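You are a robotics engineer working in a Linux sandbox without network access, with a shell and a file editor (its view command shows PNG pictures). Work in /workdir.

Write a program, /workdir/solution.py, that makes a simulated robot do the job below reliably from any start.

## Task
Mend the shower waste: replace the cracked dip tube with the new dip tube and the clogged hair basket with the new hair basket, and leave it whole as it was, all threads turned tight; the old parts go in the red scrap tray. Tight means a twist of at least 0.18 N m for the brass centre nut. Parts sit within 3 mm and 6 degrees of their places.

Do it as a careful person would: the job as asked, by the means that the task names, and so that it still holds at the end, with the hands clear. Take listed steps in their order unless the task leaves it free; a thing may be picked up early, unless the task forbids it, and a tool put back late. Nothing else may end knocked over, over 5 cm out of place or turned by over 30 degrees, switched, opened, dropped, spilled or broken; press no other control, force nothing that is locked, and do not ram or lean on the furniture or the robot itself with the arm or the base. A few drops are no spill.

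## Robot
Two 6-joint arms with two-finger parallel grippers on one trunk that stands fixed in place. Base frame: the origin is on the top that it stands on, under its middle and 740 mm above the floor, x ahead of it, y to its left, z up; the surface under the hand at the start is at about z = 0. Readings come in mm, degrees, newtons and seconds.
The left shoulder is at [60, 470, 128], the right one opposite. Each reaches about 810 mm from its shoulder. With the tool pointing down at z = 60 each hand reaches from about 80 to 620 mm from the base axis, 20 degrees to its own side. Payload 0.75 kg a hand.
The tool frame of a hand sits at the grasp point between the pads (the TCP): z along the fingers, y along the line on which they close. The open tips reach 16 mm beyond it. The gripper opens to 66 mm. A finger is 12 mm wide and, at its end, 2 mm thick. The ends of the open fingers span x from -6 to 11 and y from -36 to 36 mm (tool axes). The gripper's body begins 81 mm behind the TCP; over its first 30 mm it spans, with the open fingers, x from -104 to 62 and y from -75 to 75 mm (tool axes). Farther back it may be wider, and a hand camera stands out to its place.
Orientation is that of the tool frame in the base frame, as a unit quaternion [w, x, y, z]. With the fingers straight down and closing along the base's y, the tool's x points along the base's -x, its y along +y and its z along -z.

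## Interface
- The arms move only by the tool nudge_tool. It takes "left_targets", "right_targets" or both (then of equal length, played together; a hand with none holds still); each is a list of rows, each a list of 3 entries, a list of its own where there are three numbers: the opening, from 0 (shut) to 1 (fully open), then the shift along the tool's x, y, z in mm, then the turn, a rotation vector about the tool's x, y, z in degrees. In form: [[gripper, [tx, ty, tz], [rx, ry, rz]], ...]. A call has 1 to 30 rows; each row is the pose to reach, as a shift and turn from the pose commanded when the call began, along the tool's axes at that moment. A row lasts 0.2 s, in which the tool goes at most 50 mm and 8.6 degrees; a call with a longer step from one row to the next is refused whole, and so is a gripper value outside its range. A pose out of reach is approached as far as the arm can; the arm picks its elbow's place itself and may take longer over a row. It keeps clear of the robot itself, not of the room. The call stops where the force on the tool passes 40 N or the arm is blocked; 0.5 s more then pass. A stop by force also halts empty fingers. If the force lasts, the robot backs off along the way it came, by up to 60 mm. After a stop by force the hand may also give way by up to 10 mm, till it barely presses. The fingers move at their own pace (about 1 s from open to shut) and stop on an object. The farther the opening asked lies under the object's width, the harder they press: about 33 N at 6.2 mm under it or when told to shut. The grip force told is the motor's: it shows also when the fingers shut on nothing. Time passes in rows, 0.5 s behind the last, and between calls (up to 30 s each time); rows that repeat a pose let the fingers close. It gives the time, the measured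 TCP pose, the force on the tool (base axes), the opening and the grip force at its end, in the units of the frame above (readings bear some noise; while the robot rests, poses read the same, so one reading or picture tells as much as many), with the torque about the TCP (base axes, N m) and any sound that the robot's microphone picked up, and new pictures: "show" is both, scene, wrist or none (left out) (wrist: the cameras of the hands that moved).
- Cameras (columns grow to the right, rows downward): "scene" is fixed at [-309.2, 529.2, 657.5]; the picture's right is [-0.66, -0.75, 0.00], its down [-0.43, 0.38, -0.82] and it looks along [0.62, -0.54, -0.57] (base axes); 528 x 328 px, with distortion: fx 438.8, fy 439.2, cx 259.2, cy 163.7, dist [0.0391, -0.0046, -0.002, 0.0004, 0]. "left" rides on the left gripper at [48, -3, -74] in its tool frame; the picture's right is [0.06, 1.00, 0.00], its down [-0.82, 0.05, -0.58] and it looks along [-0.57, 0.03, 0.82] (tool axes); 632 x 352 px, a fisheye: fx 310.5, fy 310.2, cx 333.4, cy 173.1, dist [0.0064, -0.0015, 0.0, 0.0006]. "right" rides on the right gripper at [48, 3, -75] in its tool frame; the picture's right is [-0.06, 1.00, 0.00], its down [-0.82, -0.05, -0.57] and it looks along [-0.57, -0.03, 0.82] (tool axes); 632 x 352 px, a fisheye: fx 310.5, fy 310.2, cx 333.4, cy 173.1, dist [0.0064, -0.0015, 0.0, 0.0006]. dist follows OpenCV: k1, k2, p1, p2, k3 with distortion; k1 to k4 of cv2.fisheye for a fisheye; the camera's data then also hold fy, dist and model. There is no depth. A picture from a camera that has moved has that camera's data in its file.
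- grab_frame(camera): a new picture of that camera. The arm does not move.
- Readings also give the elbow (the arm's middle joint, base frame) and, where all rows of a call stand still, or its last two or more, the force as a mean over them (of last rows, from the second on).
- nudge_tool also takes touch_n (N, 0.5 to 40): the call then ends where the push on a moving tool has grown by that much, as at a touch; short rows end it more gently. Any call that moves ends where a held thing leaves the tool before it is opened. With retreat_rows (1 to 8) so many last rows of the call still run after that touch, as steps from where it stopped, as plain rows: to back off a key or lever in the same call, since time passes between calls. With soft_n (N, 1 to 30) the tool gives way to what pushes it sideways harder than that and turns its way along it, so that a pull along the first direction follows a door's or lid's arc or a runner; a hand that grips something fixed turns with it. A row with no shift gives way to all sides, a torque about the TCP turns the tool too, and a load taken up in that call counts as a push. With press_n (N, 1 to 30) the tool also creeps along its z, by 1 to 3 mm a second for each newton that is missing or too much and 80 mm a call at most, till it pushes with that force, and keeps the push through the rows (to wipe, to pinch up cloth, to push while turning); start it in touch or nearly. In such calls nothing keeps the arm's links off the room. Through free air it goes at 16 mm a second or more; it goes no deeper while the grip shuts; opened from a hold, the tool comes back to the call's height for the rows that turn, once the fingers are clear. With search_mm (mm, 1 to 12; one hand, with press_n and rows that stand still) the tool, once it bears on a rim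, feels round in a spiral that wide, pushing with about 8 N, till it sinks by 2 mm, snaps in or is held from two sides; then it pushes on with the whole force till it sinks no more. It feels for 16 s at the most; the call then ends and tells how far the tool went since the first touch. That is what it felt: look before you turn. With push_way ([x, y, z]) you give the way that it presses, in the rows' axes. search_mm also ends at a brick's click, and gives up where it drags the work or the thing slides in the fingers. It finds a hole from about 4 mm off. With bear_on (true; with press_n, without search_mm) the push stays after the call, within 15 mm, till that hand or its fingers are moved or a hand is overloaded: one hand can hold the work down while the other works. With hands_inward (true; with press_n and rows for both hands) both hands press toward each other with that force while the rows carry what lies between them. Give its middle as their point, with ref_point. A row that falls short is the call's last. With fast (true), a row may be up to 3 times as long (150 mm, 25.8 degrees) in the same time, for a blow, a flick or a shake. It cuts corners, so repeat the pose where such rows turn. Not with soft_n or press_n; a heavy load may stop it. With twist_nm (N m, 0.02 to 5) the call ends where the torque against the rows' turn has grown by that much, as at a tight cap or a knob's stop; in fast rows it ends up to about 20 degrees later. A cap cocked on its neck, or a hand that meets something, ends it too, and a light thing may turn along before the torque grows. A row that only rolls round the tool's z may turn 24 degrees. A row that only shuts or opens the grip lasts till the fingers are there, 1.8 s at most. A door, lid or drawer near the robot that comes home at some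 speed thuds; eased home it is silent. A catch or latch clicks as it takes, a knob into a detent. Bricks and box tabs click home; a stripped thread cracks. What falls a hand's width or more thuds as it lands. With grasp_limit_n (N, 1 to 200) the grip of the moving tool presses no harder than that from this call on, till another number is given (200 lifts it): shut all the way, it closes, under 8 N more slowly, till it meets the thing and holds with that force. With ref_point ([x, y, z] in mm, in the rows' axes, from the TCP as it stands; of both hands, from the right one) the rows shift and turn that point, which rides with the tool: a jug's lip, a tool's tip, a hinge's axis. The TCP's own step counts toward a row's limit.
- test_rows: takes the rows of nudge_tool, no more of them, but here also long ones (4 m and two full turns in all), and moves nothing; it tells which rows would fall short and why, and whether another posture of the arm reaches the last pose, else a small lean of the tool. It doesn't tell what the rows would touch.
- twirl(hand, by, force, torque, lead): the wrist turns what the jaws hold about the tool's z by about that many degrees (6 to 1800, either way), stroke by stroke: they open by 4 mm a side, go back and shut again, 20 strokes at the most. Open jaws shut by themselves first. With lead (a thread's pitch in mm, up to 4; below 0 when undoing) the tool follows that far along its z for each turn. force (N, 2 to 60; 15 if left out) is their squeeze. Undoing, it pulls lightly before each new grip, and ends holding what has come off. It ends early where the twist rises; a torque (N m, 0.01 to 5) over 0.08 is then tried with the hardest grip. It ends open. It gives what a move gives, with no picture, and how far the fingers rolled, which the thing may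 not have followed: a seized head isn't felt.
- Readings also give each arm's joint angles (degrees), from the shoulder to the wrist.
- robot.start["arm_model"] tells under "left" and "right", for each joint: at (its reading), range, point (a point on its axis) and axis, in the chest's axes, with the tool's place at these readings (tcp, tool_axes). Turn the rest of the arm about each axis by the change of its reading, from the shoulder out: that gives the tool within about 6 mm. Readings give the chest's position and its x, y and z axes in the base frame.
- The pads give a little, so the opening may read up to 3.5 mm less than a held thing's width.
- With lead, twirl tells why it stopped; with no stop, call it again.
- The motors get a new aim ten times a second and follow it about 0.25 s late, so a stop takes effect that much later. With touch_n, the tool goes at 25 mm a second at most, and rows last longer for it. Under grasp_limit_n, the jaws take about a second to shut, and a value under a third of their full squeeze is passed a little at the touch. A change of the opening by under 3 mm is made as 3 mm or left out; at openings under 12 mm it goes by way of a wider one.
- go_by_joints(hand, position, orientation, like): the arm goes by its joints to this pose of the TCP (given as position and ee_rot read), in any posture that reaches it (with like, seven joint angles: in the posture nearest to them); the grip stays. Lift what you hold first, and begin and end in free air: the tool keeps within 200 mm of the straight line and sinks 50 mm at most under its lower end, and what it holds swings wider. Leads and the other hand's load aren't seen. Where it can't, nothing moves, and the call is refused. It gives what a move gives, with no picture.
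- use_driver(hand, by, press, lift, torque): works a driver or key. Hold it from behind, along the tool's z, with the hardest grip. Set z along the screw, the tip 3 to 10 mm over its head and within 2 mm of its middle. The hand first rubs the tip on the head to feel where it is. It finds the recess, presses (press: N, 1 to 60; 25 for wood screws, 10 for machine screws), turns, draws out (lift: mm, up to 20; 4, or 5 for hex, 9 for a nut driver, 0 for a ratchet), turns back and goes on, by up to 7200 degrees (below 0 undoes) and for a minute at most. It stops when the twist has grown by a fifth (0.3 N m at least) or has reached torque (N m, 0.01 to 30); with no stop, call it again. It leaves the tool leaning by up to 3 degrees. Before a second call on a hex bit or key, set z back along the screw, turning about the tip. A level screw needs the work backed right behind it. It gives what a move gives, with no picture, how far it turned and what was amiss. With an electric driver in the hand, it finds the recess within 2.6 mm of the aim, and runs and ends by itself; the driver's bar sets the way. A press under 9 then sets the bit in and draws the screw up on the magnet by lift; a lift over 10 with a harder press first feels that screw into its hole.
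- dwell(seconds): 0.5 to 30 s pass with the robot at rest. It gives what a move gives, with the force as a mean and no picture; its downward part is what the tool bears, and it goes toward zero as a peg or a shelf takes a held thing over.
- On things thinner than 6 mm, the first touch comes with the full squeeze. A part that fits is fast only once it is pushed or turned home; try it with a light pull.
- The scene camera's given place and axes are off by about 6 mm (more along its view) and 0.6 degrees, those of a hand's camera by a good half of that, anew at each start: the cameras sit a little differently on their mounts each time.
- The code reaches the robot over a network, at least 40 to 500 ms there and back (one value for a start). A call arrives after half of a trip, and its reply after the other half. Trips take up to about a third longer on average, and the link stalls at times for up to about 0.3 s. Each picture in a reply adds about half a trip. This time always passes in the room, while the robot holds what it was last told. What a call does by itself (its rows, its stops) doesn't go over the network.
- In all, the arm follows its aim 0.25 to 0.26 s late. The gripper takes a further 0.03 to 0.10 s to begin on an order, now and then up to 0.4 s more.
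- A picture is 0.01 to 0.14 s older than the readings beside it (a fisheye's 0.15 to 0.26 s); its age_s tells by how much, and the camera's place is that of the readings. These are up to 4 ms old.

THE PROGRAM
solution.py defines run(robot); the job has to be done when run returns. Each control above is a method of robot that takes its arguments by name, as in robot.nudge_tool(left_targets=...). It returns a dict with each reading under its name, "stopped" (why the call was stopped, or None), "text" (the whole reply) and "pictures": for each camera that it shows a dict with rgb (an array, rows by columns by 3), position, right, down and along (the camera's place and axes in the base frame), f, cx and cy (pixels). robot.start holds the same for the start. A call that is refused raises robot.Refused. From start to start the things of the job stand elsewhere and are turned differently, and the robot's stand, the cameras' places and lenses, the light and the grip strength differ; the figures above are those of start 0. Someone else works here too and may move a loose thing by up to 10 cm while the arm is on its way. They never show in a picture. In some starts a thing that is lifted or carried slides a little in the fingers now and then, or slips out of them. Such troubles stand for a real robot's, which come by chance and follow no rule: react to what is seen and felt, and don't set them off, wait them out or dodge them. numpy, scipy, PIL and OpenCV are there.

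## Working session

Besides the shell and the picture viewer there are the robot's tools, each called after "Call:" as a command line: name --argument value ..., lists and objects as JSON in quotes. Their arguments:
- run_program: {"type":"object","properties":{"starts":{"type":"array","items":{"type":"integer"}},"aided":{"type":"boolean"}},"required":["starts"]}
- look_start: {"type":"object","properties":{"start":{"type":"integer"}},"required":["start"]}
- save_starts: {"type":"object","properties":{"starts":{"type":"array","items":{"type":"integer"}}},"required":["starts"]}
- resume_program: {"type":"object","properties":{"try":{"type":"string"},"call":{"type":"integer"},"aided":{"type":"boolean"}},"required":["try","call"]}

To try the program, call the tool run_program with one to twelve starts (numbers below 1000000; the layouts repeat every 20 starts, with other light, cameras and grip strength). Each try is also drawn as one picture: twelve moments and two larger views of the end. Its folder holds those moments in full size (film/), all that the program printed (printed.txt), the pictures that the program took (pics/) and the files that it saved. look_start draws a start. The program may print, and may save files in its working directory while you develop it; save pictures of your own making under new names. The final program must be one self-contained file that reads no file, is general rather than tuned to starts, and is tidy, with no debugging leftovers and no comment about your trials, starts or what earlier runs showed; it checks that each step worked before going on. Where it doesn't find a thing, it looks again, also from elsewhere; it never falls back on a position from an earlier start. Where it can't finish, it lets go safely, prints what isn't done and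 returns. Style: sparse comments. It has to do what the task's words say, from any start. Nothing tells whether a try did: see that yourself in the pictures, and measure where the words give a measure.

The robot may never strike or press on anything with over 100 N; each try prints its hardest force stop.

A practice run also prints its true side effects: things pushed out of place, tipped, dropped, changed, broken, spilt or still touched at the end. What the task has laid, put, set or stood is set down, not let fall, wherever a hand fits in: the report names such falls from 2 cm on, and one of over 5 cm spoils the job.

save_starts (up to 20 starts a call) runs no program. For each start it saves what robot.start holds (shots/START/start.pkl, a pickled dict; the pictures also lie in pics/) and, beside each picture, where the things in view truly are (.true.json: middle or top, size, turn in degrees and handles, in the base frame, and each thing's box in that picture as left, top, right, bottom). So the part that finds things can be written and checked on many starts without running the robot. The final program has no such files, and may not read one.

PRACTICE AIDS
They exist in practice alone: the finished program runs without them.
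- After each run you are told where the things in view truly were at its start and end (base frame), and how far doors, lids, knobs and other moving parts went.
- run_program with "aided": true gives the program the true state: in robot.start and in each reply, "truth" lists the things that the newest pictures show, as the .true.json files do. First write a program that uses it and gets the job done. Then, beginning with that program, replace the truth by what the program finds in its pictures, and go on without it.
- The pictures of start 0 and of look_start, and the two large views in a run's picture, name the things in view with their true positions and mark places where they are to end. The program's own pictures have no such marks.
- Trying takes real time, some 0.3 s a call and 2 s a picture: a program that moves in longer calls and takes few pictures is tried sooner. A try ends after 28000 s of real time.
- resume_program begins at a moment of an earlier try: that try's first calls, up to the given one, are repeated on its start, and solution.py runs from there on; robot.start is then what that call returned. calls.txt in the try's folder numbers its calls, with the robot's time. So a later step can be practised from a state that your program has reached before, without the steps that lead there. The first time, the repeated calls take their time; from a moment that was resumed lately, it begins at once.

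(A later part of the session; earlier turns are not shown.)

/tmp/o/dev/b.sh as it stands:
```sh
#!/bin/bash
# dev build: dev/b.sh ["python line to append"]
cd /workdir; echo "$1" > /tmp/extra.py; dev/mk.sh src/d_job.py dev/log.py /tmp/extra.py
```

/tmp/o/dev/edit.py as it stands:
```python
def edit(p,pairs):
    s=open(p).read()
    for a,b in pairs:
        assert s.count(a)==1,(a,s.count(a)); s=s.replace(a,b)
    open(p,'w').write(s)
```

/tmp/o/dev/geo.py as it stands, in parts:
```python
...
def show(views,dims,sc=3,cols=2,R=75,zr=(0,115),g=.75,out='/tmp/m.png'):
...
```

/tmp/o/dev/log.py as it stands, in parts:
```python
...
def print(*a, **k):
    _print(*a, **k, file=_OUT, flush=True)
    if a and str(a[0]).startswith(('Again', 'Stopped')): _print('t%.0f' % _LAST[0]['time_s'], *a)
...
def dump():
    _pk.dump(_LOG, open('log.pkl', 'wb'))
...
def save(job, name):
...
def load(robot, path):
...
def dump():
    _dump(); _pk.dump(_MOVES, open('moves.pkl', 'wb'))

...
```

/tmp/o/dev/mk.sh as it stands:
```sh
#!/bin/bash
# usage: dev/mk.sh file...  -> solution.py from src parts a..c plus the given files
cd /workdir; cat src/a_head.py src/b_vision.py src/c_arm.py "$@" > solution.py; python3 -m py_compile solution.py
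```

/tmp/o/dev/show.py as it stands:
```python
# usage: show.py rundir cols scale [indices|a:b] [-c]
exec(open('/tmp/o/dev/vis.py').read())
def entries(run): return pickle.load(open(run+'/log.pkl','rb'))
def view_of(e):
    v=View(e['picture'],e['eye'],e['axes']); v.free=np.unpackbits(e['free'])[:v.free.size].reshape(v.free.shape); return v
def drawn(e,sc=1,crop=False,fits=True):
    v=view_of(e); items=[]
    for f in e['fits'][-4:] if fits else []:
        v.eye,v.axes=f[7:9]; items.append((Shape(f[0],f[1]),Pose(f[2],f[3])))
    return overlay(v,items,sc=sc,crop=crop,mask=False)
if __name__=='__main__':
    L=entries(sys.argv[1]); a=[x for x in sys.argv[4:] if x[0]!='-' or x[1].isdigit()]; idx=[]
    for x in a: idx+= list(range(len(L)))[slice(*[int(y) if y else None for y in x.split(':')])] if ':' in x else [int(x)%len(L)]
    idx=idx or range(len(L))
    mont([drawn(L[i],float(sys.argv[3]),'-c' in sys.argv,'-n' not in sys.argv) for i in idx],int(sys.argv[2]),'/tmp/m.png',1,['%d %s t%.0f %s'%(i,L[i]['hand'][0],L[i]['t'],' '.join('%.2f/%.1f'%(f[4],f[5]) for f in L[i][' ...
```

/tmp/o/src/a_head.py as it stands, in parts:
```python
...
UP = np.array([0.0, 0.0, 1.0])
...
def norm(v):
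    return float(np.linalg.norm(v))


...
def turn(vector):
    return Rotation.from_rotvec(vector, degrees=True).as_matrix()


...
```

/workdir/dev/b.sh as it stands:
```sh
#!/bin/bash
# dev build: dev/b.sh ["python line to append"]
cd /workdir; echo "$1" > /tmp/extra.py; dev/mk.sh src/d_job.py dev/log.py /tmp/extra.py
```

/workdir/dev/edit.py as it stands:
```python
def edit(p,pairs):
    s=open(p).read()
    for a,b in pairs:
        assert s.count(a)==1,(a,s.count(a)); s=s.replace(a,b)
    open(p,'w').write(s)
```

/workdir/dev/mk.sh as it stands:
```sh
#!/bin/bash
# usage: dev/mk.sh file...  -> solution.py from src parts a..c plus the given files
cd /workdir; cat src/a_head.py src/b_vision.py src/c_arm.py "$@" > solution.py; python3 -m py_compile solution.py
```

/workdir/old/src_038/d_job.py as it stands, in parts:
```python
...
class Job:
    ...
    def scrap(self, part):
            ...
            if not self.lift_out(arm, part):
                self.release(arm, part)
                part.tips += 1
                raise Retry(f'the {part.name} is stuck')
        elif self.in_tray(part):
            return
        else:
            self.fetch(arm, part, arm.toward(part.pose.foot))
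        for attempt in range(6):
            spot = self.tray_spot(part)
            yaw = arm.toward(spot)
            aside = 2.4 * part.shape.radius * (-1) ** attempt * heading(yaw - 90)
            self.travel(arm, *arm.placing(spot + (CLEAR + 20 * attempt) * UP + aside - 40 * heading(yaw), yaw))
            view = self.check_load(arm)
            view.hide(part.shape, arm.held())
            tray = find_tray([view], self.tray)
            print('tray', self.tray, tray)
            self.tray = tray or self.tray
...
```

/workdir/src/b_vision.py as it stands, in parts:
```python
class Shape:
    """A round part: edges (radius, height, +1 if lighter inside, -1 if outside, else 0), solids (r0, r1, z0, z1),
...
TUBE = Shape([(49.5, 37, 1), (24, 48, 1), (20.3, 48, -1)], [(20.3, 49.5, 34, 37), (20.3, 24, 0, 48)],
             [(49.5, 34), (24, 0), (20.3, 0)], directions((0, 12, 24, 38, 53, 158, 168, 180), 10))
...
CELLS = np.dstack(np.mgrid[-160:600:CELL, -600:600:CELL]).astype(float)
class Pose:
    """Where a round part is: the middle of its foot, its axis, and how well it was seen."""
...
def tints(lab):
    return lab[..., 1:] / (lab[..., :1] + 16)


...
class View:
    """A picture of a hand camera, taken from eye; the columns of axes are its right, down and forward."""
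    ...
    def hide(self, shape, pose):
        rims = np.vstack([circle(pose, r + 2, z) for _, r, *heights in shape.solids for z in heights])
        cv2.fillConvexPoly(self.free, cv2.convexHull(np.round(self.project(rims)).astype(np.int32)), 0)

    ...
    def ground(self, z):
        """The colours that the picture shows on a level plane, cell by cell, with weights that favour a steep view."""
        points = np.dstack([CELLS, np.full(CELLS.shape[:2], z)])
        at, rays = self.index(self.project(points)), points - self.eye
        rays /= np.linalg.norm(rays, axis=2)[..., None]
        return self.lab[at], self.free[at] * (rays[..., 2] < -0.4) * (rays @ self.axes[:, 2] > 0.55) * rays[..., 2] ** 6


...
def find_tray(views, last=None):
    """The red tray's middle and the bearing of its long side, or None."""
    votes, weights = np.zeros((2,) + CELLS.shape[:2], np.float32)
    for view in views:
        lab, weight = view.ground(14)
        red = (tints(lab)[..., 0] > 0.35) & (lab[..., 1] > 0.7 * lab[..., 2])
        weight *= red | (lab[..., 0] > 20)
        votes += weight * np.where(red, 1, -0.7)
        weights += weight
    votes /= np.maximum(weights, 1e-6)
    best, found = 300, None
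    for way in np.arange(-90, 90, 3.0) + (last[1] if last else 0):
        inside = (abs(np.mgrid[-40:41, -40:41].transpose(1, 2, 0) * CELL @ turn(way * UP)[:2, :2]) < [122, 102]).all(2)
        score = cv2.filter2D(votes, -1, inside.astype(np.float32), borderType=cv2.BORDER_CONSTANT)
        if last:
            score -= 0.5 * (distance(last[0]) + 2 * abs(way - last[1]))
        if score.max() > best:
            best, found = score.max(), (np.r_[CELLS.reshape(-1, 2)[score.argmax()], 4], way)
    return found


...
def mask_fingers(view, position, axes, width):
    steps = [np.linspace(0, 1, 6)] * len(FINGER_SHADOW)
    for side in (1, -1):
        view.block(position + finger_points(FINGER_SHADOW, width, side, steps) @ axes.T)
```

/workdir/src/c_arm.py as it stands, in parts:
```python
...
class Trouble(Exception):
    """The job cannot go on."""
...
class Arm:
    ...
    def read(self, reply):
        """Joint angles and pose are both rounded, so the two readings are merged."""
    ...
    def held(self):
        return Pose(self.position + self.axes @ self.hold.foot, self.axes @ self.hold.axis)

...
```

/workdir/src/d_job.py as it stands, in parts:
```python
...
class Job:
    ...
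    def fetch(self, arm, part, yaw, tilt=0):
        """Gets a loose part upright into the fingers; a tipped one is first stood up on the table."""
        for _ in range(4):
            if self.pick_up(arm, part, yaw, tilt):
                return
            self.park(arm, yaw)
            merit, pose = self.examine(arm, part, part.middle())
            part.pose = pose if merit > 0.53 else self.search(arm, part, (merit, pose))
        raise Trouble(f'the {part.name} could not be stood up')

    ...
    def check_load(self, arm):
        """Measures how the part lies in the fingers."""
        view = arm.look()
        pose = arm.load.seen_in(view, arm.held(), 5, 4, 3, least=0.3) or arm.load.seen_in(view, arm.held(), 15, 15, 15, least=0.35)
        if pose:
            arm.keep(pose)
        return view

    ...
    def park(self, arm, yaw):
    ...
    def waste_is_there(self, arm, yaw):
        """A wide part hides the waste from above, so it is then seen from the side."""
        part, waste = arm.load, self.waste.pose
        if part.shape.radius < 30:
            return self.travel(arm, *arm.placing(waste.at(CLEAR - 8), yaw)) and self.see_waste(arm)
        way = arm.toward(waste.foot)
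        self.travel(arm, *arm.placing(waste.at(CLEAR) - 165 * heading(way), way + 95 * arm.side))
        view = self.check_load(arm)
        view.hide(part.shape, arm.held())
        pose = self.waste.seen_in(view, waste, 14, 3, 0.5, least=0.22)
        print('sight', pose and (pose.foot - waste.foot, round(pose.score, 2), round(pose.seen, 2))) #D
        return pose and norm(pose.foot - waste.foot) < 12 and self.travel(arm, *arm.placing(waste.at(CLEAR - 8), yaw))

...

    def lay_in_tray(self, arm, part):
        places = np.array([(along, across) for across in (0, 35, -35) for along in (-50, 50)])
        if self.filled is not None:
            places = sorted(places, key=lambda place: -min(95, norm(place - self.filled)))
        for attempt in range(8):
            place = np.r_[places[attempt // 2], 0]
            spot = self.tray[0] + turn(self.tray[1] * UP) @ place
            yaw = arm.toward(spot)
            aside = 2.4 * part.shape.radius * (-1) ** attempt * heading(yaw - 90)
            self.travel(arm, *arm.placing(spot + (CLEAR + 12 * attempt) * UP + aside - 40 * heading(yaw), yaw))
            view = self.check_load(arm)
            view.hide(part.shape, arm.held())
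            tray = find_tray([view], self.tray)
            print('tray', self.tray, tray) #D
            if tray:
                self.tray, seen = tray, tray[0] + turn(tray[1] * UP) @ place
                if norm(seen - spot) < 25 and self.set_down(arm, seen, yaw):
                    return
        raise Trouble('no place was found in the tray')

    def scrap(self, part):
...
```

View /tmp/m.png

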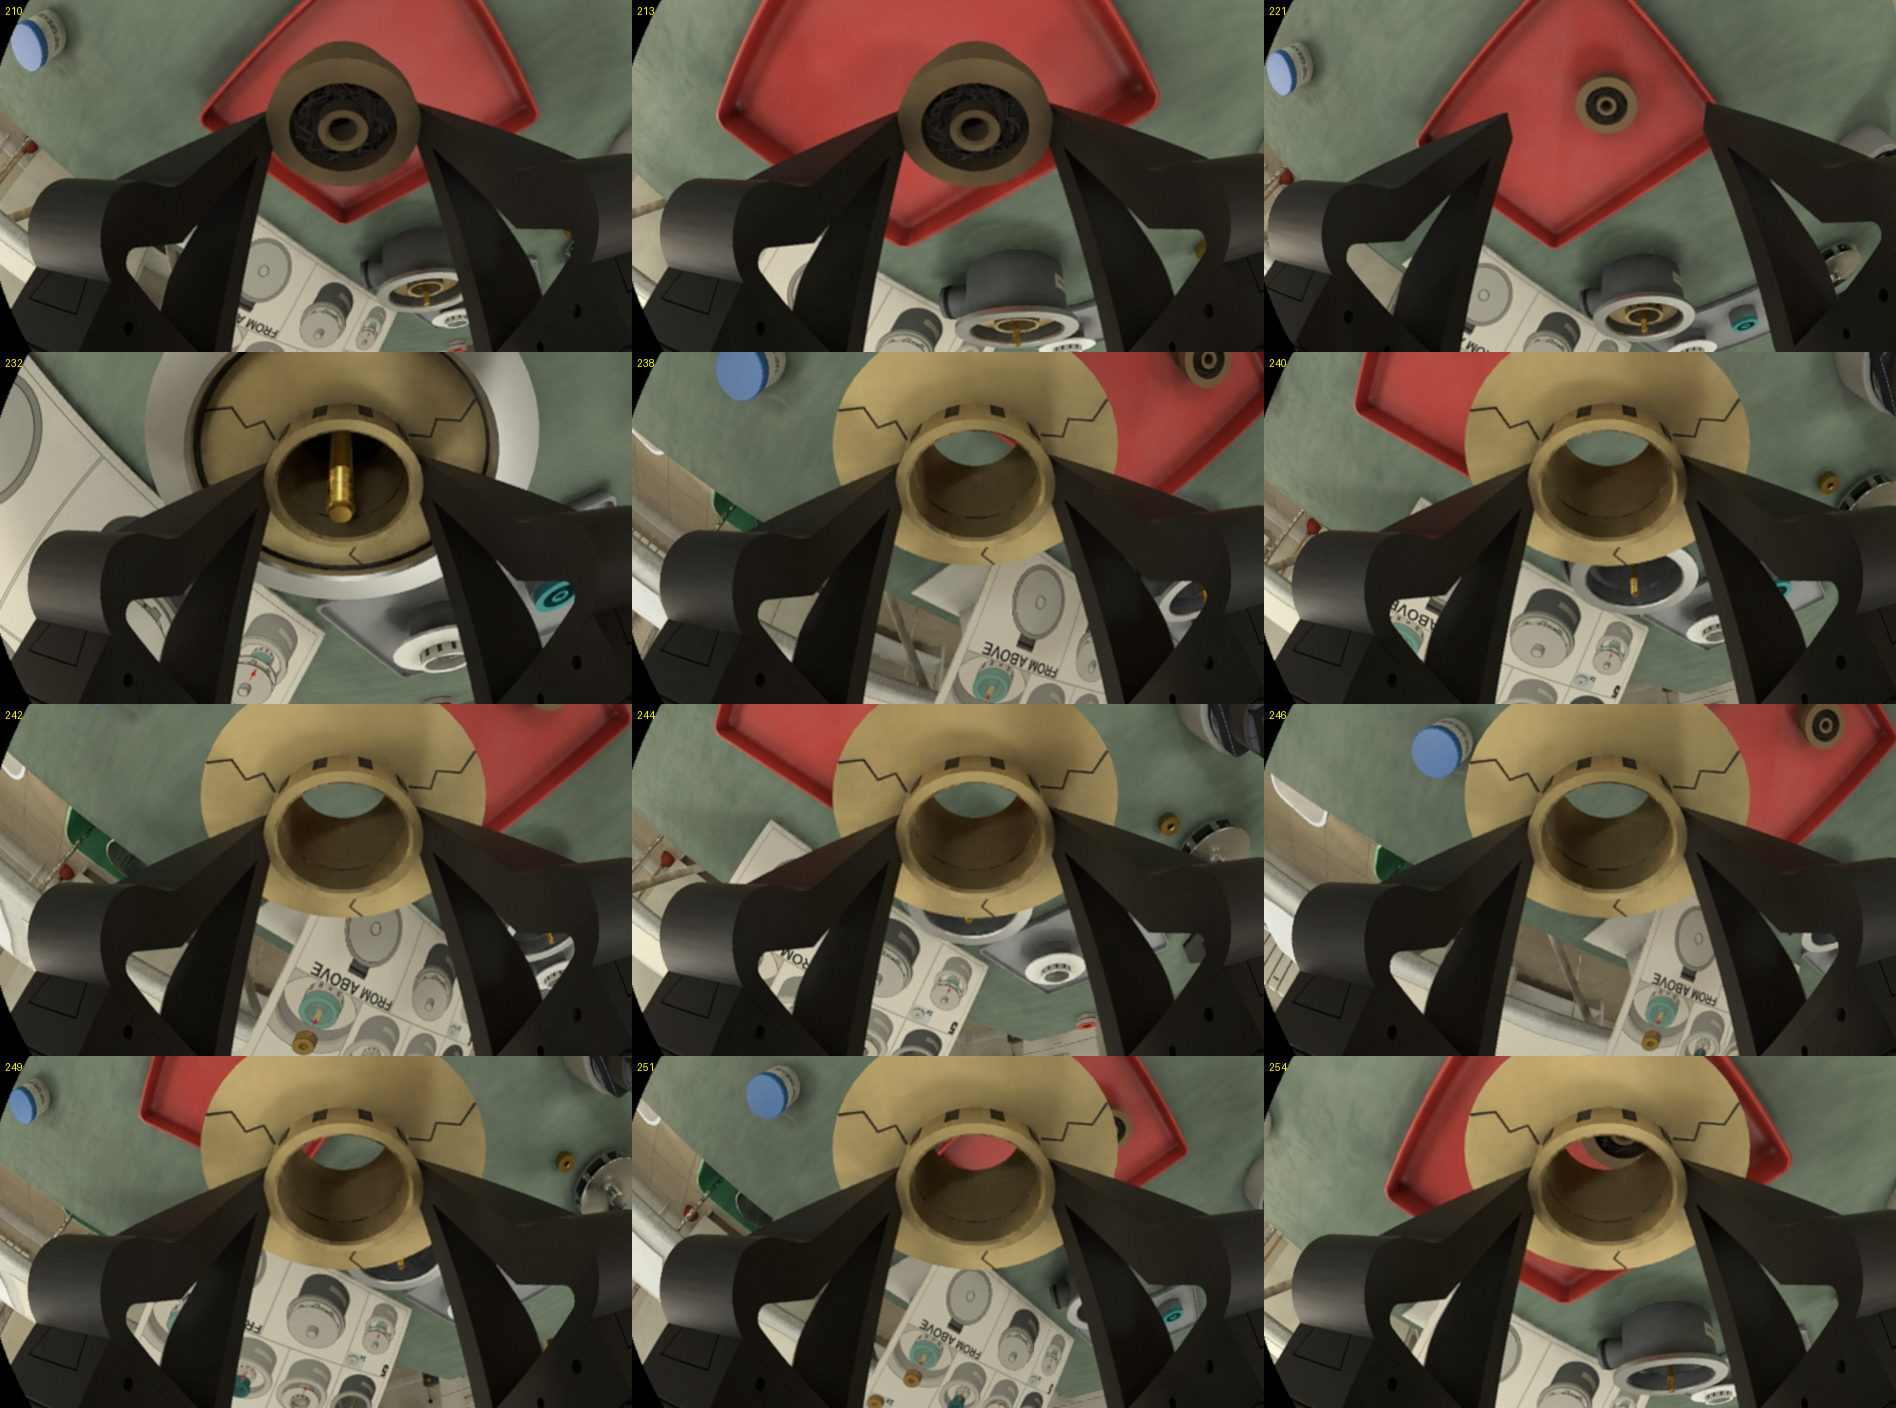

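```bash
cd /workdir && cat runs/055_start213/pics/238_right.json | head -c 900; echo; dev/b.sh "_STOP=5"
```

```text
{"position": [319.1, -382.9, 250.5], "right": [-0.5922, 0.8043, 0.0483], "down": [0.6042, 0.4036, 0.6871], "along": [0.5331, 0.4361, -0.725], "f": 310.5, "cx": 333.4, "cy": 173.1, "fy": 310.2, "dist": [0.0064, -0.0015, 0.0, 0.0006], "model": "fisheye", "age_s": 0.184}
```

Call:
run_program --starts '[213]' --aided true

```text
start 213: the program ran to its end; ended at 387 s after 198 calls; force stops 0; side effects: none; picture: runs/056_start213/film.png
truly, at the start (base frame, mm): shower waste body middle [348.0, 12.0, 45.0], turned -106.0 degrees; new dip tube middle [361.0, 246.0, 30.0], turned -91.0 degrees; new hair basket middle [246.0, 228.0, 21.0], turned -91.0 degrees; chrome waste cover middle [338.0, 15.0, 90.0], turned -106.0 degrees; red scrap tray top [271.0, -235.0, 4.0], turned -83.0 degrees; waste spares tray middle [317.0, 267.0, 19.0], turned -91.0 degrees; red scrap tray middle [271.0, -235.0, 14.0], turned -83.0 degrees; shower waste leaflet middle [571.0, 3.0, 133.0], turned -90.0 degrees
truly, at the end (base frame, mm): shower waste body middle [348.0, 11.0, 45.0], turned -106.0 degrees; new dip tube middle [361.0, 246.0, 30.0], turned -91.0 degrees; new hair basket middle [246.0, 228.0, 21.0], turned -91.0 degrees; brass centre nut middle [131.0, 122.0, 7.0], turned -132.0 degrees; chrome waste cover middle [69.0, 203.0, 23.0], turned -106.0 degrees; cracked dip tube middle [302.0, -219.0, 28.0], turned -122.0 degrees; clogged hair basket middle [223.0, -231.0, 19.0], turned -111.0 degrees; red scrap tray top [271.0, -235.0, 4.0], turned -83.0 degrees; red scrap tray middle [271.0, -235.0, 14.0], turned -83.0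 degrees; waste spares tray middle [317.0, 267.0, 19.0], turned -91.0 degrees; tap grease tub middle [480.0, -510.0, 20.0], turned -110.0 degrees
```

```bash
cd /workdir && d=$(ls -d runs/*_start213 | tail -1); echo $d; sed -n '/s3.pkl/,$p' $d/dev.txt | cut -c1-190
```

```text
runs/056_start213
[s3.pkl call 142]
142 t292 scrap clogged basket
146 t302 take right clogged basket
lift [ 0.6 -0.1 11.8] [ 0.1  0.4 -0.8]
tray (array([ 276., -236.,    4.]), np.float64(6.0)) (array([ 276., -228.,    4.]), np.float64(6.0))
[s4.pkl call 170]
170 t339 scrap cracked tube
172 t345 take right cracked tube
lift [ 0.4  0.3 12.9] [-0.3 -0.1  0.5]
tray (array([ 272., -232.,    4.]), np.float64(6.0)) (array([ 256., -224.,    4.]), np.float64(6.0))
197 t384 leave 
```

```bash
cd /workdir && dev/b.sh "resume('056_start213', 4); _STOP=5"
```

```text
(no output)
```

Call:
resume_program --try "055_start213" --call 187 --aided true

```text
start 213: the program ran to its end; ended at 404 s after 27 calls; force stops 0; side effects: none; picture: runs/057_start213/film.png
truly, at the start (base frame, mm): shower waste body middle [348.0, 12.0, 45.0], turned -106.0 degrees; new dip tube middle [361.0, 246.0, 30.0], turned -91.0 degrees; new hair basket middle [246.0, 228.0, 21.0], turned -91.0 degrees; chrome waste cover middle [338.0, 15.0, 90.0], turned -106.0 degrees; red scrap tray top [271.0, -235.0, 4.0], turned -83.0 degrees; waste spares tray middle [317.0, 267.0, 19.0], turned -91.0 degrees; red scrap tray middle [271.0, -235.0, 14.0], turned -83.0 degrees; shower waste leaflet middle [571.0, 3.0, 133.0], turned -90.0 degrees
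truly, at the end (base frame, mm): shower waste body middle [348.0, 12.0, 45.0], turned -105.0 degrees; new dip tube middle [361.0, 246.0, 30.0], turned -91.0 degrees; new hair basket middle [246.0, 228.0, 21.0], turned -91.0 degrees; brass centre nut middle [114.0, 111.0, 7.0], turned -135.0 degrees; chrome waste cover middle [71.0, 203.0, 23.0], turned -106.0 degrees; cracked dip tube middle [310.0, -220.0, 28.0], turned -122.0 degrees; clogged hair basket middle [222.0, -237.0, 19.0], turned -110.0 degrees; red scrap tray top [271.0, -235.0, 4.0], turned -83.0 degrees; red scrap tray middle [271.0, -235.0, 14.0], turned -83.0 degrees; waste spares tray middle [317.0, 267.0, 19.0], turned -91.0 degrees; tap grease tub middle [480.0, -510.0, 20.0], turned -110.0 degrees
```

```bash
cd /workdir && d=$(ls -d runs/*_start213 | tail -1); echo $d; cat $d/dev.txt | cut -c1-190; cat dev/show.py
```

```text
runs/057_start213
1 t358 scrap cracked tube
3 t363 take right cracked tube
lift [ 0.5  0.4 11.9] [ 0.1 -0.   0.3]
tray (array([ 272., -232.,    4.]), np.float64(6.0)) (array([ 264., -224.,    4.]), np.float64(6.0))
27 t401 leave 
# usage: show.py rundir cols scale [indices|a:b] [-c]
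exec(open('/workdir/dev/vis.py').read())
def entries(run): return pickle.load(open(run+'/log.pkl','rb'))
def view_of(e):
    v=View(e['picture'],e['eye'],e['axes']); v.free=np.unpackbits(e['free'])[:v.free.size].reshape(v.free.shape); return v
def drawn(e,sc=1,crop=False,fits=True):
    v=view_of(e); items=[]
    for f in e['fits'][-4:] if fits else []:
        v.eye,v.axes=f[7:9]; items.append((Shape(f[0],f[1]),Pose(f[2],f[3])))
    return overlay(v,items,sc=sc,crop=crop,mask=False)
if __name__=='__main__':
    L=entries(sys.argv[1]); a=[x for x in sys.argv[4:] if x[0]!='-' or x[1].isdigit()]; idx=[]
    for x in a: idx+= list(range(len(L)))[slice(*[int(y) if y else None for y in x.split(':')])] if ':' in x else [int(x)%len(L)]
    idx=idx or range(len(L))
    mont([drawn(L[i],float(sys.argv[3]),'-c' in sys.argv,'-n' not in sys.argv) for i in idx],int(sys.argv[2]),'/tmp/m.png',1,['%d %s t%.0f %s'%(i,L[i]['hand'][0],L[i]['t'],' '.join('%.2f/%.1f'%(f[4],f[5]) for f in L[i]['fits'][-4:])) for i in idx])
```

```bash
cd /workdir && cat dev/vis.py | head -40; cat > dev/t_tray.py <<'E'
import sys,json,types,glob
exec(open('/workdir/dev/show.py').read().split("if __name__")[0])
exec(open('/workdir/src/d_job.py').read())
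from PIL import Image
L=entries('runs/056_start213'); e=[x for x in L if x['hand']=='right'][-1]
st,model=pickle.load(open('runs/056_start213/s4.pkl','rb'))
p=e['picture']
def pic(n):
    d=json.load(open(f'runs/055_start213/pics/{n}_right.json')); d['rgb']=np.array(Image.open(f'runs/055_start213/pics/{n}_right.png').convert('RGB')); return d
def cam(d): return np.array(d['position']),Rotation.from_matrix(np.column_stack([d[k] for k in('right','down','along')])).as_matrix()
# correction taken from a logged view in a like posture
ref=[x for x in L if x['hand']=='right' and x['width']<55][-2]
p0,a0=cam(ref['picture']); dp,da=(ref['eye']-p0)@a0,a0.T@ref['axes']
def view(n,tube):
    d=pic(n); p,a=cam(d); v=View(d,p+a@dp,a@da)
    if tube: v.free=view_of(ref).free
    axes=v.axes@st['right.gaze'].T; pos=v.eye-axes@st['right.eye']
    if tube:
        f=ref['fits'][0]; foot=(f[2]-ref['position'])@ref['tool']; ax=f[3]@ref['tool']
        v.hide(TUBE,Pose(pos+axes@foot,axes@ax))
    else: mask_fingers(v,pos,axes,66)
    return v,pos
if __name__=='__main__':
    tray=st['tray']; print(tray)
    v,pos=view(221,False); tray=find_tray([v],tray); print(221,pos.round(),tray)
    ims=[]
    for n in (238,240,242,244,246,249,251,254):
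        v,pos=view(n,True); t=find_tray([v],tray); print(n,pos.round(),t, '| from truth',find_tray([v],(np.array([271,-235,4.]),7))); tray=t or tray
        lab,w=v.ground(14); im=(cv2.cvtColor(lab,cv2.COLOR_Lab2RGB)*255*(w>0)[...,None]).astype(np.uint8)
        im=cv2.resize(im,None,fx=4,fy=4,interpolation=0)
        for (c,y),col in (((np.array([271,-235,4.]),7),(0,255,0)),(tray,(255,255,0))):
            q=np.array([c+turn(y*UP)@[a*122,b*102,0] for a,b in((1,1),(1,-1),(-1,-1),(-1,1))])
            cv2.polylines(im,[np.c_[q[:,1]+600,q[:,0]+160].astype(np.int32)],True,col,1)
        ims.append(im[200:700,100:620])
    Image.fromarray(np.vstack([np.hstack(ims[:4]),np.hstack(ims[4:])])).save('/tmp/m.png')
E
python3 dev/t_tray.py
```

```text
import sys,pickle,time,json,glob; sys.path.insert(0,'/workdir/dev')
exec(open('/workdir/src/a_head.py').read()+open('/workdir/src/b_vision.py').read()+open('/workdir/src/c_arm.py').read())
from mont import mont
from cam import draw
np.set_printoptions(precision=2,suppress=True,linewidth=170)
def tool(d,h):
    q=d[h+'_ee_rot']; return np.array(d[h+'_position']),Rotation.from_quat([q[1],q[2],q[3],q[0]]).as_matrix()
def overlay(v,items,sc=2,g=.8,crop=True,mask=True,pad=15):
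    im=(255*(v.rgb/255.)**g).astype(np.uint8)
    if mask: im[v.free==0]=im[v.free==0]*.7+np.array([0,0,60])
    im=cv2.resize(im,None,fx=sc,fy=sc,interpolation=cv2.INTER_CUBIC); U=[]
    for (sh,p),col in zip(items,[(255,0,255),(255,255,0),(0,255,255),(255,0,0)]):
        pts,_,_=v.outline(sh,p,pitch=6); uv=v.project(p.foot+pts@swing(UP,p.axis).T); draw(im,uv,col,sc,True); U.append(uv)
    if crop and U:
        U=np.vstack(U); lo=(np.clip(U.min(0)-pad,0,[600,320])*sc).astype(int); hi=(np.maximum(U.max(0)+pad,30)*sc).astype(int); im=im[lo[1]:hi[1],lo[0]:hi[0]]
    return im[::-1,::-1]
def start_truth(st):
    out={}
    for f in glob.glob(f'/workdir/shots/{st%20}/pics/*.true.json'):
        for t in json.load(open(f))['things']:
            if 'centre' in t: out[t['name']]=t
    return out
(array([ 272., -232.,    4.]), np.float64(6.0))
221 [ 190. -280.  185.] (array([ 264., -236.,    4.]), np.float64(6.0))
238 [ 369. -347.  182.] (array([ 260., -224.,    4.]), np.float64(6.0)) | from truth (array([ 256., -224.,    4.]), np.float64(7.0))
240 [ 213. -154.  191.] (array([ 272., -260.,    4.]), np.float64(9.0)) | from truth (array([ 276., -256.,    4.]), np.float64(7.0))
242 [ 373. -311.  203.] (array([ 268., -228.,    4.]), np.float64(9.0)) | from truth (array([ 264., -228.,    4.]), np.float64(7.0))
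244 [ 206. -130.  214.] (array([ 276., -260.,    4.]), np.float64(9.0)) | from truth (array([ 276., -264.,    4.]), np.float64(10.0))
246 [ 356. -388.  228.] (array([ 264., -224.,    4.]), np.float64(6.0)) | from truth (array([ 260., -224.,    4.]), np.float64(7.0))
249 [ 215. -180.  238.] (array([ 268., -256.,    4.]), np.float64(9.0)) | from truth (array([ 268., -252.,    4.]), np.float64(7.0))
251 [ 285. -372.  253.] (array([ 264., -224.,    4.]), np.float64(6.0)) | from truth (array([ 264., -220.,    4.]), np.float64(7.0))
254 [ 217. -259.  120.] (array([ 272., -244.,    4.]), np.float64(6.0)) | from truth (array([ 272., -244.,    4.]), np.float64(7.0))
```

View /tmp/m.png

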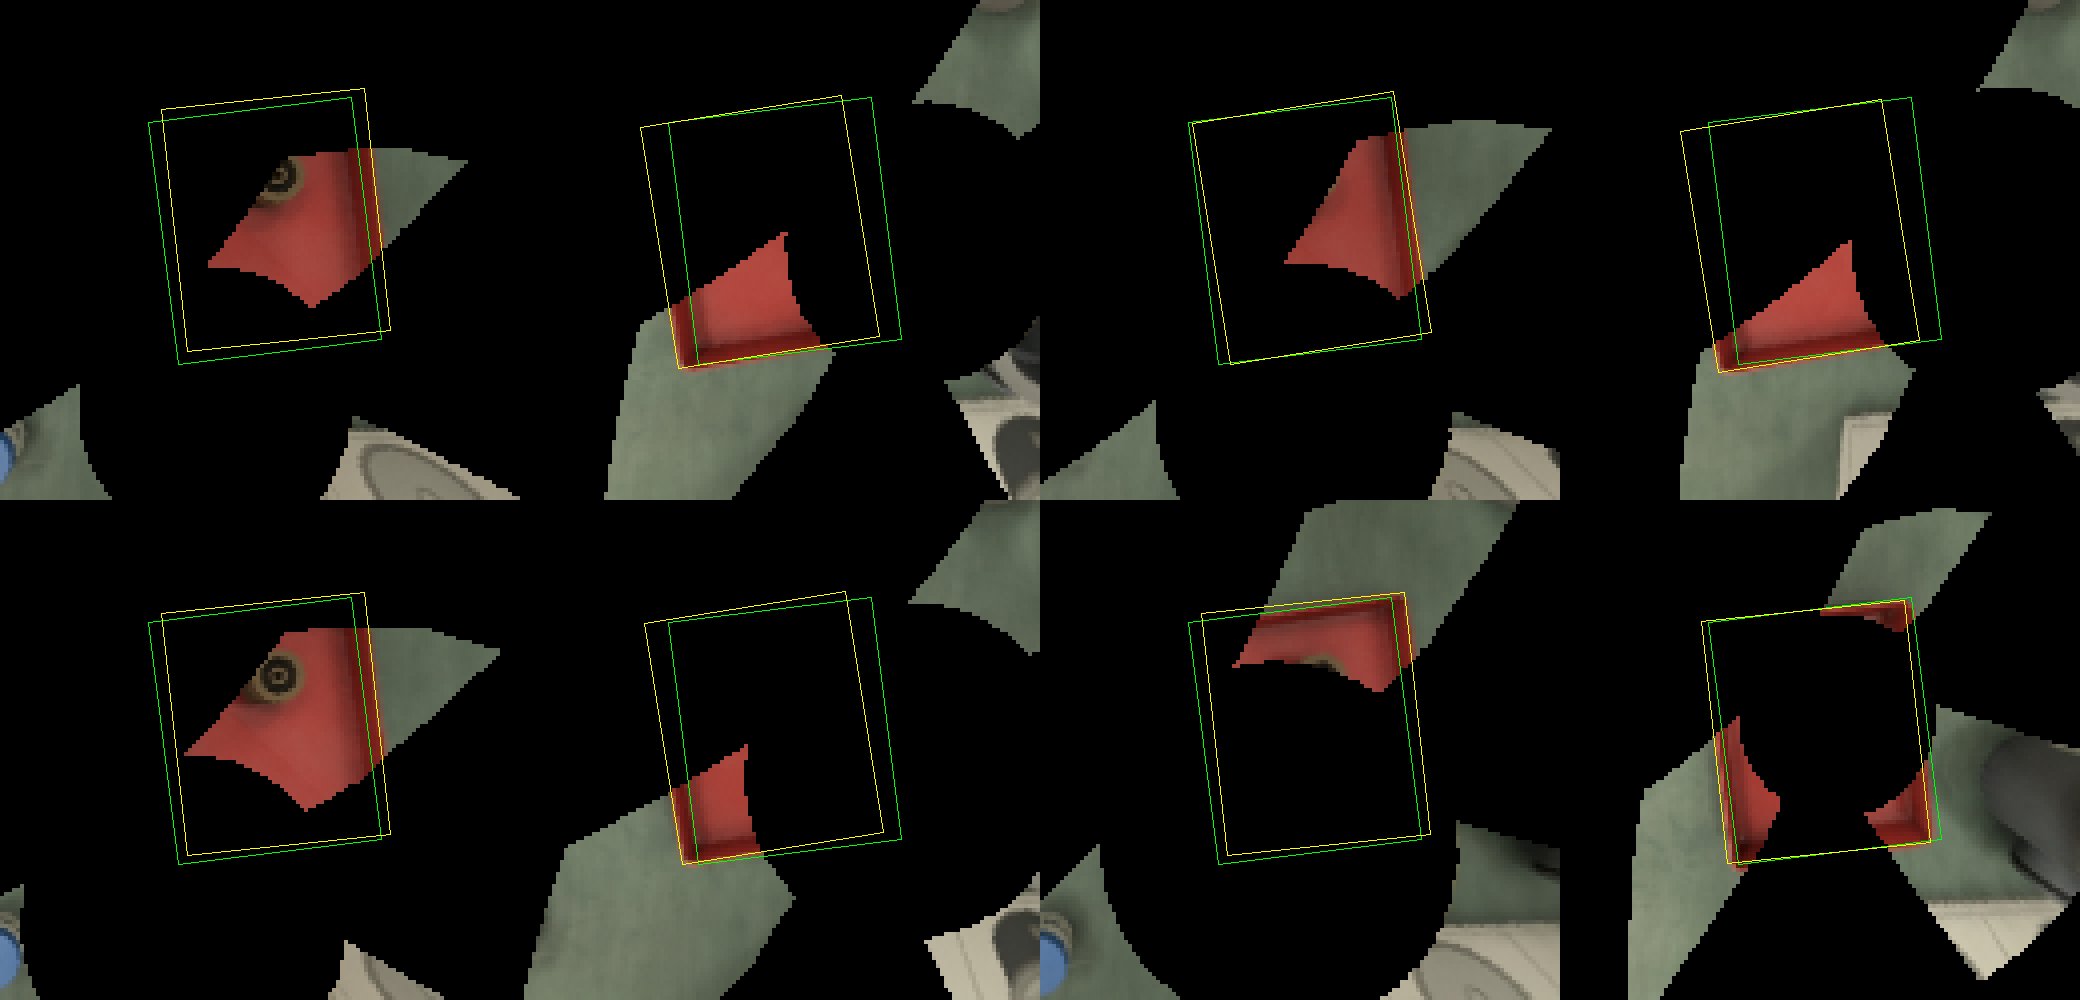

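```bash
cd /workdir && python3 - <<'E'
import json,glob
for st in (0,5,13):
  for f in glob.glob(f'shots/{st}/pics/*scene.true.json'):
    for t in json.load(open(f))['things']:
        if 'scrap' in t['name']: print(t)
E
ls runs/*/log.pkl | wc -l; ls runs/*/log.pkl | sed 's/_start.*//' | uniq -c; df -h /workdir | tail -1
```

```text
{'name': 'red scrap tray', 'top': [252.0, -283.0, 4.0], 'size': [188.0, 228.0], 'yaw': -108.0}
{'name': 'red scrap tray', 'centre': [252.0, -283.0, 14.0], 'size': [200.0, 240.0, 28.0], 'yaw': -108.0, 'tilt': 0, 'foot_top_z': [0.0, 28.0], 'box': [297, 128, 409, 200]}
{'name': 'red scrap tray', 'top': [183.0, -254.0, 4.0], 'size': [188.0, 228.0], 'yaw': -99.0}
{'name': 'red scrap tray', 'centre': [183.0, -254.0, 14.0], 'size': [200.0, 240.0, 28.0], 'yaw': -99.0, 'tilt': 0, 'foot_top_z': [0.0, 28.0], 'box': [280, 105, 403, 194]}
{'name': 'red scrap tray', 'top': [271.0, -235.0, 4.0], 'size': [188.0, 228.0], 'yaw': -83.0}
{'name': 'red scrap tray', 'centre': [271.0, -235.0, 14.0], 'size': [200.0, 240.0, 28.0], 'yaw': -83.0, 'tilt': 0, 'foot_top_z': [0.0, 28.0], 'box': [284, 183, 388, 275]}
158
      1 runs/002
      1 runs/003
      1 runs/004
      1 runs/005
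      1 runs/006
      1 runs/007
      1 runs/008
      4 runs/012
      1 runs/013
      1 runs/014
      1 runs/015
      1 runs/016
      1 runs/017
      1 runs/018
      1 runs/019
      1 runs/020
      1 runs/021
      1 runs/022
      1 runs/023
      1 runs/024
      1 runs/025
      1 runs/026
      9 runs/027
      1 runs/028
      1 runs/029
      1 runs/031
      1 runs/032
      1 runs/033
      1 runs/034
      8 runs/035
      1 runs/036
      8 runs/037
     12 runs/038
      8 runs/039
      4 runs/040
     12 runs/041
     12 runs/042
     12 runs/045
     12 runs/046
     12 runs/048
     12 runs/050
      1 runs/052
      1 runs/053
      1 runs/054
      1 runs/056
      1 runs/057
/dev/vda        252G   16G   66G  20% /
```

```bash
cd /workdir && cat > dev/mktray.py <<'E'
exec(open('/workdir/dev/show.py').read().split("if __name__")[0])
out=[]
for f in sorted(sum((glob.glob(f'runs/{r}_*/log.pkl') for r in ('041','042','045','046','048','050','056','057')),[])):
    T=None; n={}
    for e in pickle.load(open(f,'rb')):
        for t in e['truth'] or []:
            if t['name']=='red scrap tray' and 'centre' in t: T=t
        if T is None or e['hand']!='right' or e['t']<250: continue
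        d=norm((e['position']-T['centre'])[:2]); kind=None; hide=None
        if e['width']<55 and e['position'][2]>125 and d<200 and e['fits']:
            g=e['fits'][0]; r=max(s[1] for s in g[1]); kind='tube' if 49<r<50 else 'basket' if 24<r<25 else None
            if g[4]<0.3: continue
            hide=(g[1],g[2],g[3])
        elif e['width']>60 and 170<e['position'][2]<210 and d<130: kind='open'
        if kind and n.get(kind,0)<2:
            n[kind]=n.get(kind,0)+1
            out.append(dict(src=f[5:-8],kind=kind,hide=hide,true=(np.r_[T['centre'][:2],4],T['yaw']+90),**{k:e[k] for k in ('picture','eye','axes','free')}))
pickle.dump(out,open('dev/trays.pkl','wb')); import collections; print(collections.Counter(o['kind'] for o in out))
E
python3 dev/mktray.py
cat > dev/t_tray2.py <<'E'
exec(open('/workdir/dev/show.py').read().split("if __name__")[0])
old={}; exec(open('/workdir/old/src_055/a_head.py').read()+open('/workdir/old/src_055/b_vision.py').read(),old)
C=pickle.load(open('dev/trays.pkl','rb'))[int(sys.argv[1])::int(sys.argv[2])]; R={}
for c in C:
    v=view_of(c)
    if c['hide']: v.hide(Shape([],c['hide'][0]),Pose(*c['hide'][1:]))
    for name,f in (('old',old['find_tray']),('new',find_tray)):
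        t=f([v],c['true']); R.setdefault((c['kind'],name),[]).append(norm(t[0]-c['true'][0]) if t else 999)
for k in sorted(R):
    a=np.array(R[k]); print(k,len(a),'none',(a==999).sum(),'pct50/90/max',np.percentile(a[a<999],[50,90,100]).round())
E
python3 - <<'E'
exec(open('dev/edit.py').read())
edit('src/b_vision.py',[('''    """The red tray's middle and the bearing of its long side, or None."""
    votes, weights = np.zeros((2,) + CELLS.shape[:2], np.float32)
    for view in views:
        lab, weight = view.ground(14)
        red = (tints(lab)[..., 0] > 0.35) & (lab[..., 1] > 0.7 * lab[..., 2])
        weight *= red | (lab[..., 0] > 20)
        votes += weight * np.where(red, 1, -0.7)
        weights += weight
''','''    """The red tray's middle and the bearing of its long side, or None. Its cells show red at the foot and at the rim."""
    votes, weights = np.zeros((2,) + CELLS.shape[:2], np.float32)
    for view in views:
        lab, weight = (np.array(a) for a in zip(view.ground(0), view.ground(28)))
        red = (tints(lab)[..., 0] > 0.35) & (lab[..., 1] > 0.7 * lab[..., 2])
        weight *= red | (lab[..., 0] > 20)
        votes += weight.max(0) * np.where((~red & (weight > 0)).any(0), -0.7, 1)
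        weights += weight.max(0)
'''),("< [122, 102]).all(2)","< [121, 101]).all(2)")])
E
time python3 dev/t_tray2.py 0 2; python3 dev/t_tray.py
```

```text
Counter({'open': 101, 'tube': 57, 'basket': 56})
('basket', 'new') 17 none 0 pct50/90/max [6. 7. 8.]
('basket', 'old') 17 none 0 pct50/90/max [ 9. 13. 14.]
('open', 'new') 70 none 0 pct50/90/max [5. 7. 9.]
('open', 'old') 70 none 0 pct50/90/max [ 9. 12. 14.]
('tube', 'new') 20 none 0 pct50/90/max [ 7. 13. 34.]
('tube', 'old') 20 none 0 pct50/90/max [14. 16. 18.]
(array([ 272., -232.,    4.]), np.float64(6.0))
221 [ 190. -280.  185.] (array([ 264., -244.,    4.]), np.float64(9.0))
238 [ 369. -347.  182.] (array([ 268., -236.,    4.]), np.float64(9.0)) | from truth (array([ 272., -236.,    4.]), np.float64(7.0))
240 [ 213. -154.  191.] (array([ 260., -252.,    4.]), np.float64(9.0)) | from truth (array([ 260., -252.,    4.]), np.float64(10.0))
242 [ 373. -311.  203.] (array([ 256., -240.,    4.]), np.float64(9.0)) | from truth (array([ 264., -240.,    4.]), np.float64(7.0))
244 [ 206. -130.  214.] (array([ 264., -252.,    4.]), np.float64(9.0)) | from truth (array([ 264., -252.,    4.]), np.float64(10.0))
246 [ 356. -388.  228.] (array([ 264., -236.,    4.]), np.float64(9.0)) | from truth (array([ 272., -236.,    4.]), np.float64(7.0))
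249 [ 215. -180.  238.] (array([ 260., -248.,    4.]), np.float64(6.0)) | from truth (array([ 260., -248.,    4.]), np.float64(7.0))
251 [ 285. -372.  253.] (array([ 268., -236.,    4.]), np.float64(6.0)) | from truth (array([ 268., -232.,    4.]), np.float64(7.0))
254 [ 217. -259.  120.] (array([ 272., -240.,    4.]), np.float64(6.0)) | from truth (array([ 272., -244.,    4.]), np.float64(7.0))
real	0m48.515s
user	0m48.510s
sys	0m0.127s
```

```bash
cd /workdir && cat > dev/t_tray3.py <<'E'
exec(open('/workdir/dev/show.py').read().split("if __name__")[0])
from PIL import Image
C=[c for c in pickle.load(open('dev/trays.pkl','rb')) if c['kind']=='tube']; out=[]
for c in C:
    v=view_of(c); v.hide(Shape([],c['hide'][0]),Pose(*c['hide'][1:]))
    t=find_tray([v],c['true']); e=norm(t[0]-c['true'][0]) if t else 999
    lab,w=v.ground(28); im=(cv2.cvtColor(lab,cv2.COLOR_Lab2RGB)*255*(w>0)[...,None]).astype(np.uint8); im=cv2.resize(im,None,fx=4,fy=4,interpolation=0)
    for (m,y),col in ((c['true'],(0,255,0)),(t or c['true'],(255,255,0))):
        q=np.array([m+turn(y*UP)@[a*120,b*100,0] for a,b in((1,1),(1,-1),(-1,-1),(-1,1))]); cv2.polylines(im,[np.c_[q[:,1]+600,q[:,0]+160].astype(np.int32)],True,col,1)
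    out.append((e,c['src'],im[200:660,100:560]))
out.sort(key=lambda o:-o[0]); print([(round(o[0]),o[1]) for o in out[:10]], np.percentile([o[0] for o in out],[50,90]))
Image.fromarray(np.vstack([np.hstack([o[2] for o in out[k:k+3]]) for k in (0,3)])).save('/tmp/m.png')
E
python3 dev/t_tray3.py
```

```text
[(36, '045_start39'), (36, '042_start5'), (34, '048_start99'), (22, '046_start78'), (21, '048_start65'), (20, '050_start49'), (20, '050_start60'), (20, '045_start9125'), (20, '046_start65'), (18, '050_start57')] [ 7.   20.23]
```

View /tmp/m.png

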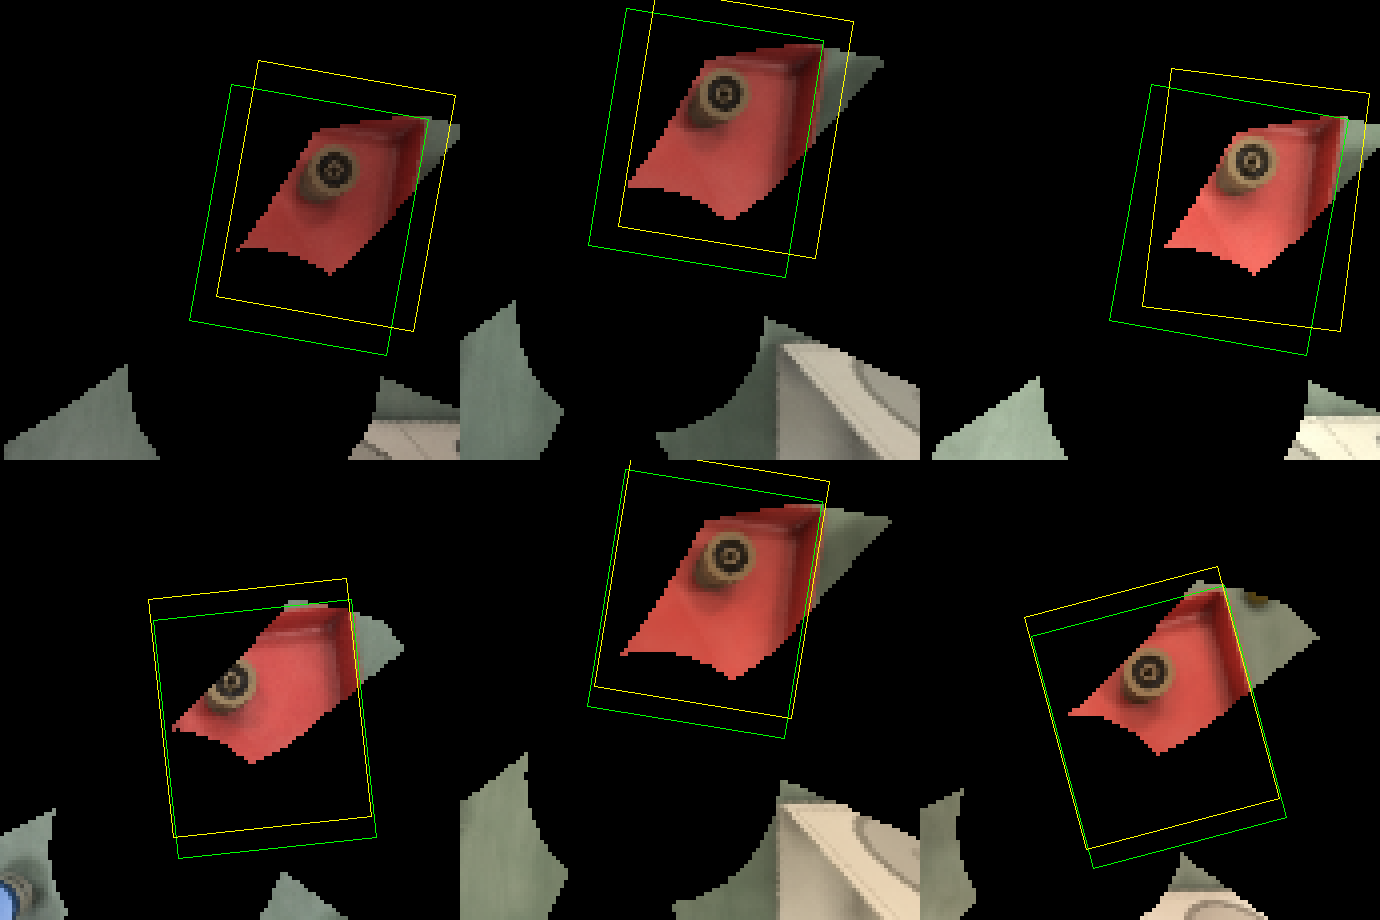

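```bash
cd /workdir && python3 - <<'E'
exec(open('dev/edit.py').read())
edit('src/b_vision.py',[('''        votes += weight.max(0) * np.where((~red & (weight > 0)).any(0), -0.7, 1)
        weights += weight.max(0)
''','''        votes += weight[1] * np.where((red | (weight == 0)).all(0), 1, -0.7)
        weights += weight[1]
''')])
E
time python3 dev/t_tray2.py 0 1; python3 dev/t_tray.py
```

```text
('basket', 'new') 56 none 0 pct50/90/max [5. 7. 9.]
('basket', 'old') 56 none 0 pct50/90/max [10. 12. 17.]
('open', 'new') 101 none 1 pct50/90/max [ 5.  8. 15.]
('open', 'old') 101 none 1 pct50/90/max [ 9. 12. 15.]
('tube', 'new') 57 none 0 pct50/90/max [ 5.  9. 12.]
('tube', 'old') 57 none 0 pct50/90/max [13. 18. 22.]
(array([ 272., -232.,    4.]), np.float64(6.0))
221 [ 190. -280.  185.] (array([ 264., -244.,    4.]), np.float64(9.0))
238 [ 369. -347.  182.] (array([ 260., -240.,    4.]), np.float64(9.0)) | from truth (array([ 280., -236.,    4.]), np.float64(7.0))
240 [ 213. -154.  191.] (array([ 260., -252.,    4.]), np.float64(9.0)) | from truth (array([ 260., -252.,    4.]), np.float64(10.0))
242 [ 373. -311.  203.] (array([ 264., -240.,    4.]), np.float64(6.0)) | from truth (array([ 264., -240.,    4.]), np.float64(7.0))
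244 [ 206. -130.  214.] (array([ 264., -252.,    4.]), np.float64(9.0)) | from truth (array([ 264., -252.,    4.]), np.float64(10.0))
246 [ 356. -388.  228.] (array([ 264., -236.,    4.]), np.float64(9.0)) | from truth (array([ 272., -236.,    4.]), np.float64(7.0))
249 [ 215. -180.  238.] (array([ 260., -248.,    4.]), np.float64(6.0)) | from truth (array([ 260., -248.,    4.]), np.float64(7.0))
251 [ 285. -372.  253.] (array([ 268., -236.,    4.]), np.float64(6.0)) | from truth (array([ 268., -232.,    4.]), np.float64(7.0))
254 [ 217. -259.  120.] (array([ 268., -240.,    4.]), np.float64(3.0)) | from truth (array([ 272., -244.,    4.]), np.float64(7.0))
real	1m37.159s
user	1m36.876s
sys	0m0.159s
```

```bash
cd /workdir && python3 - <<'E'
exec(open('dev/edit.py').read())
edit('src/d_job.py',[('''    def lay_in_tray(self, arm, part):
        places = np.array([(along, across) for across in (0, 35, -35) for along in (-50, 50)])
''','''    def lay_in_tray(self, arm, part):
        """The held part hides much of the tray, so it is seen from one side and, if need be, from the other as well."""
        places, views = np.array([(along, across) for across in (0, 35, -35) for along in (-50, 50)]), []
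'''),("for attempt in range(8):\n            place =","for attempt in range(6):\n            place ="),
('''            view = self.check_load(arm)
            view.hide(part.shape, arm.held())
            tray = find_tray([view], self.tray)
''','''            views.append(self.check_load(arm))
            views[-1].hide(part.shape, arm.held())
            tray = find_tray(views[-2:], self.tray)
'''),("        raise Trouble('no place was found in the tray')\n","        self.park(arm, yaw)\n")])
s=open('src/c_arm.py').read(); open('src/c_arm.py','w').write('\n\n'+s.lstrip('\n'))
s=open('src/b_vision.py').read(); open('src/b_vision.py','w').write(s.rstrip('\n')+'\n')
E
grep -n "raise Trouble" src/d_job.py; dev/b.sh ""
```

```text
185:        raise Trouble(f'the {thing.name} was not found')
196:        raise Trouble(f'the {thing.name} was not seen clearly')
345:        raise Trouble(f'the {part.name} could not be stood up')
415:        raise Trouble(f'there is no room for the {part.name}')
653:        raise Trouble('the nut did not get tight')
739:        raise Trouble(reason)
```

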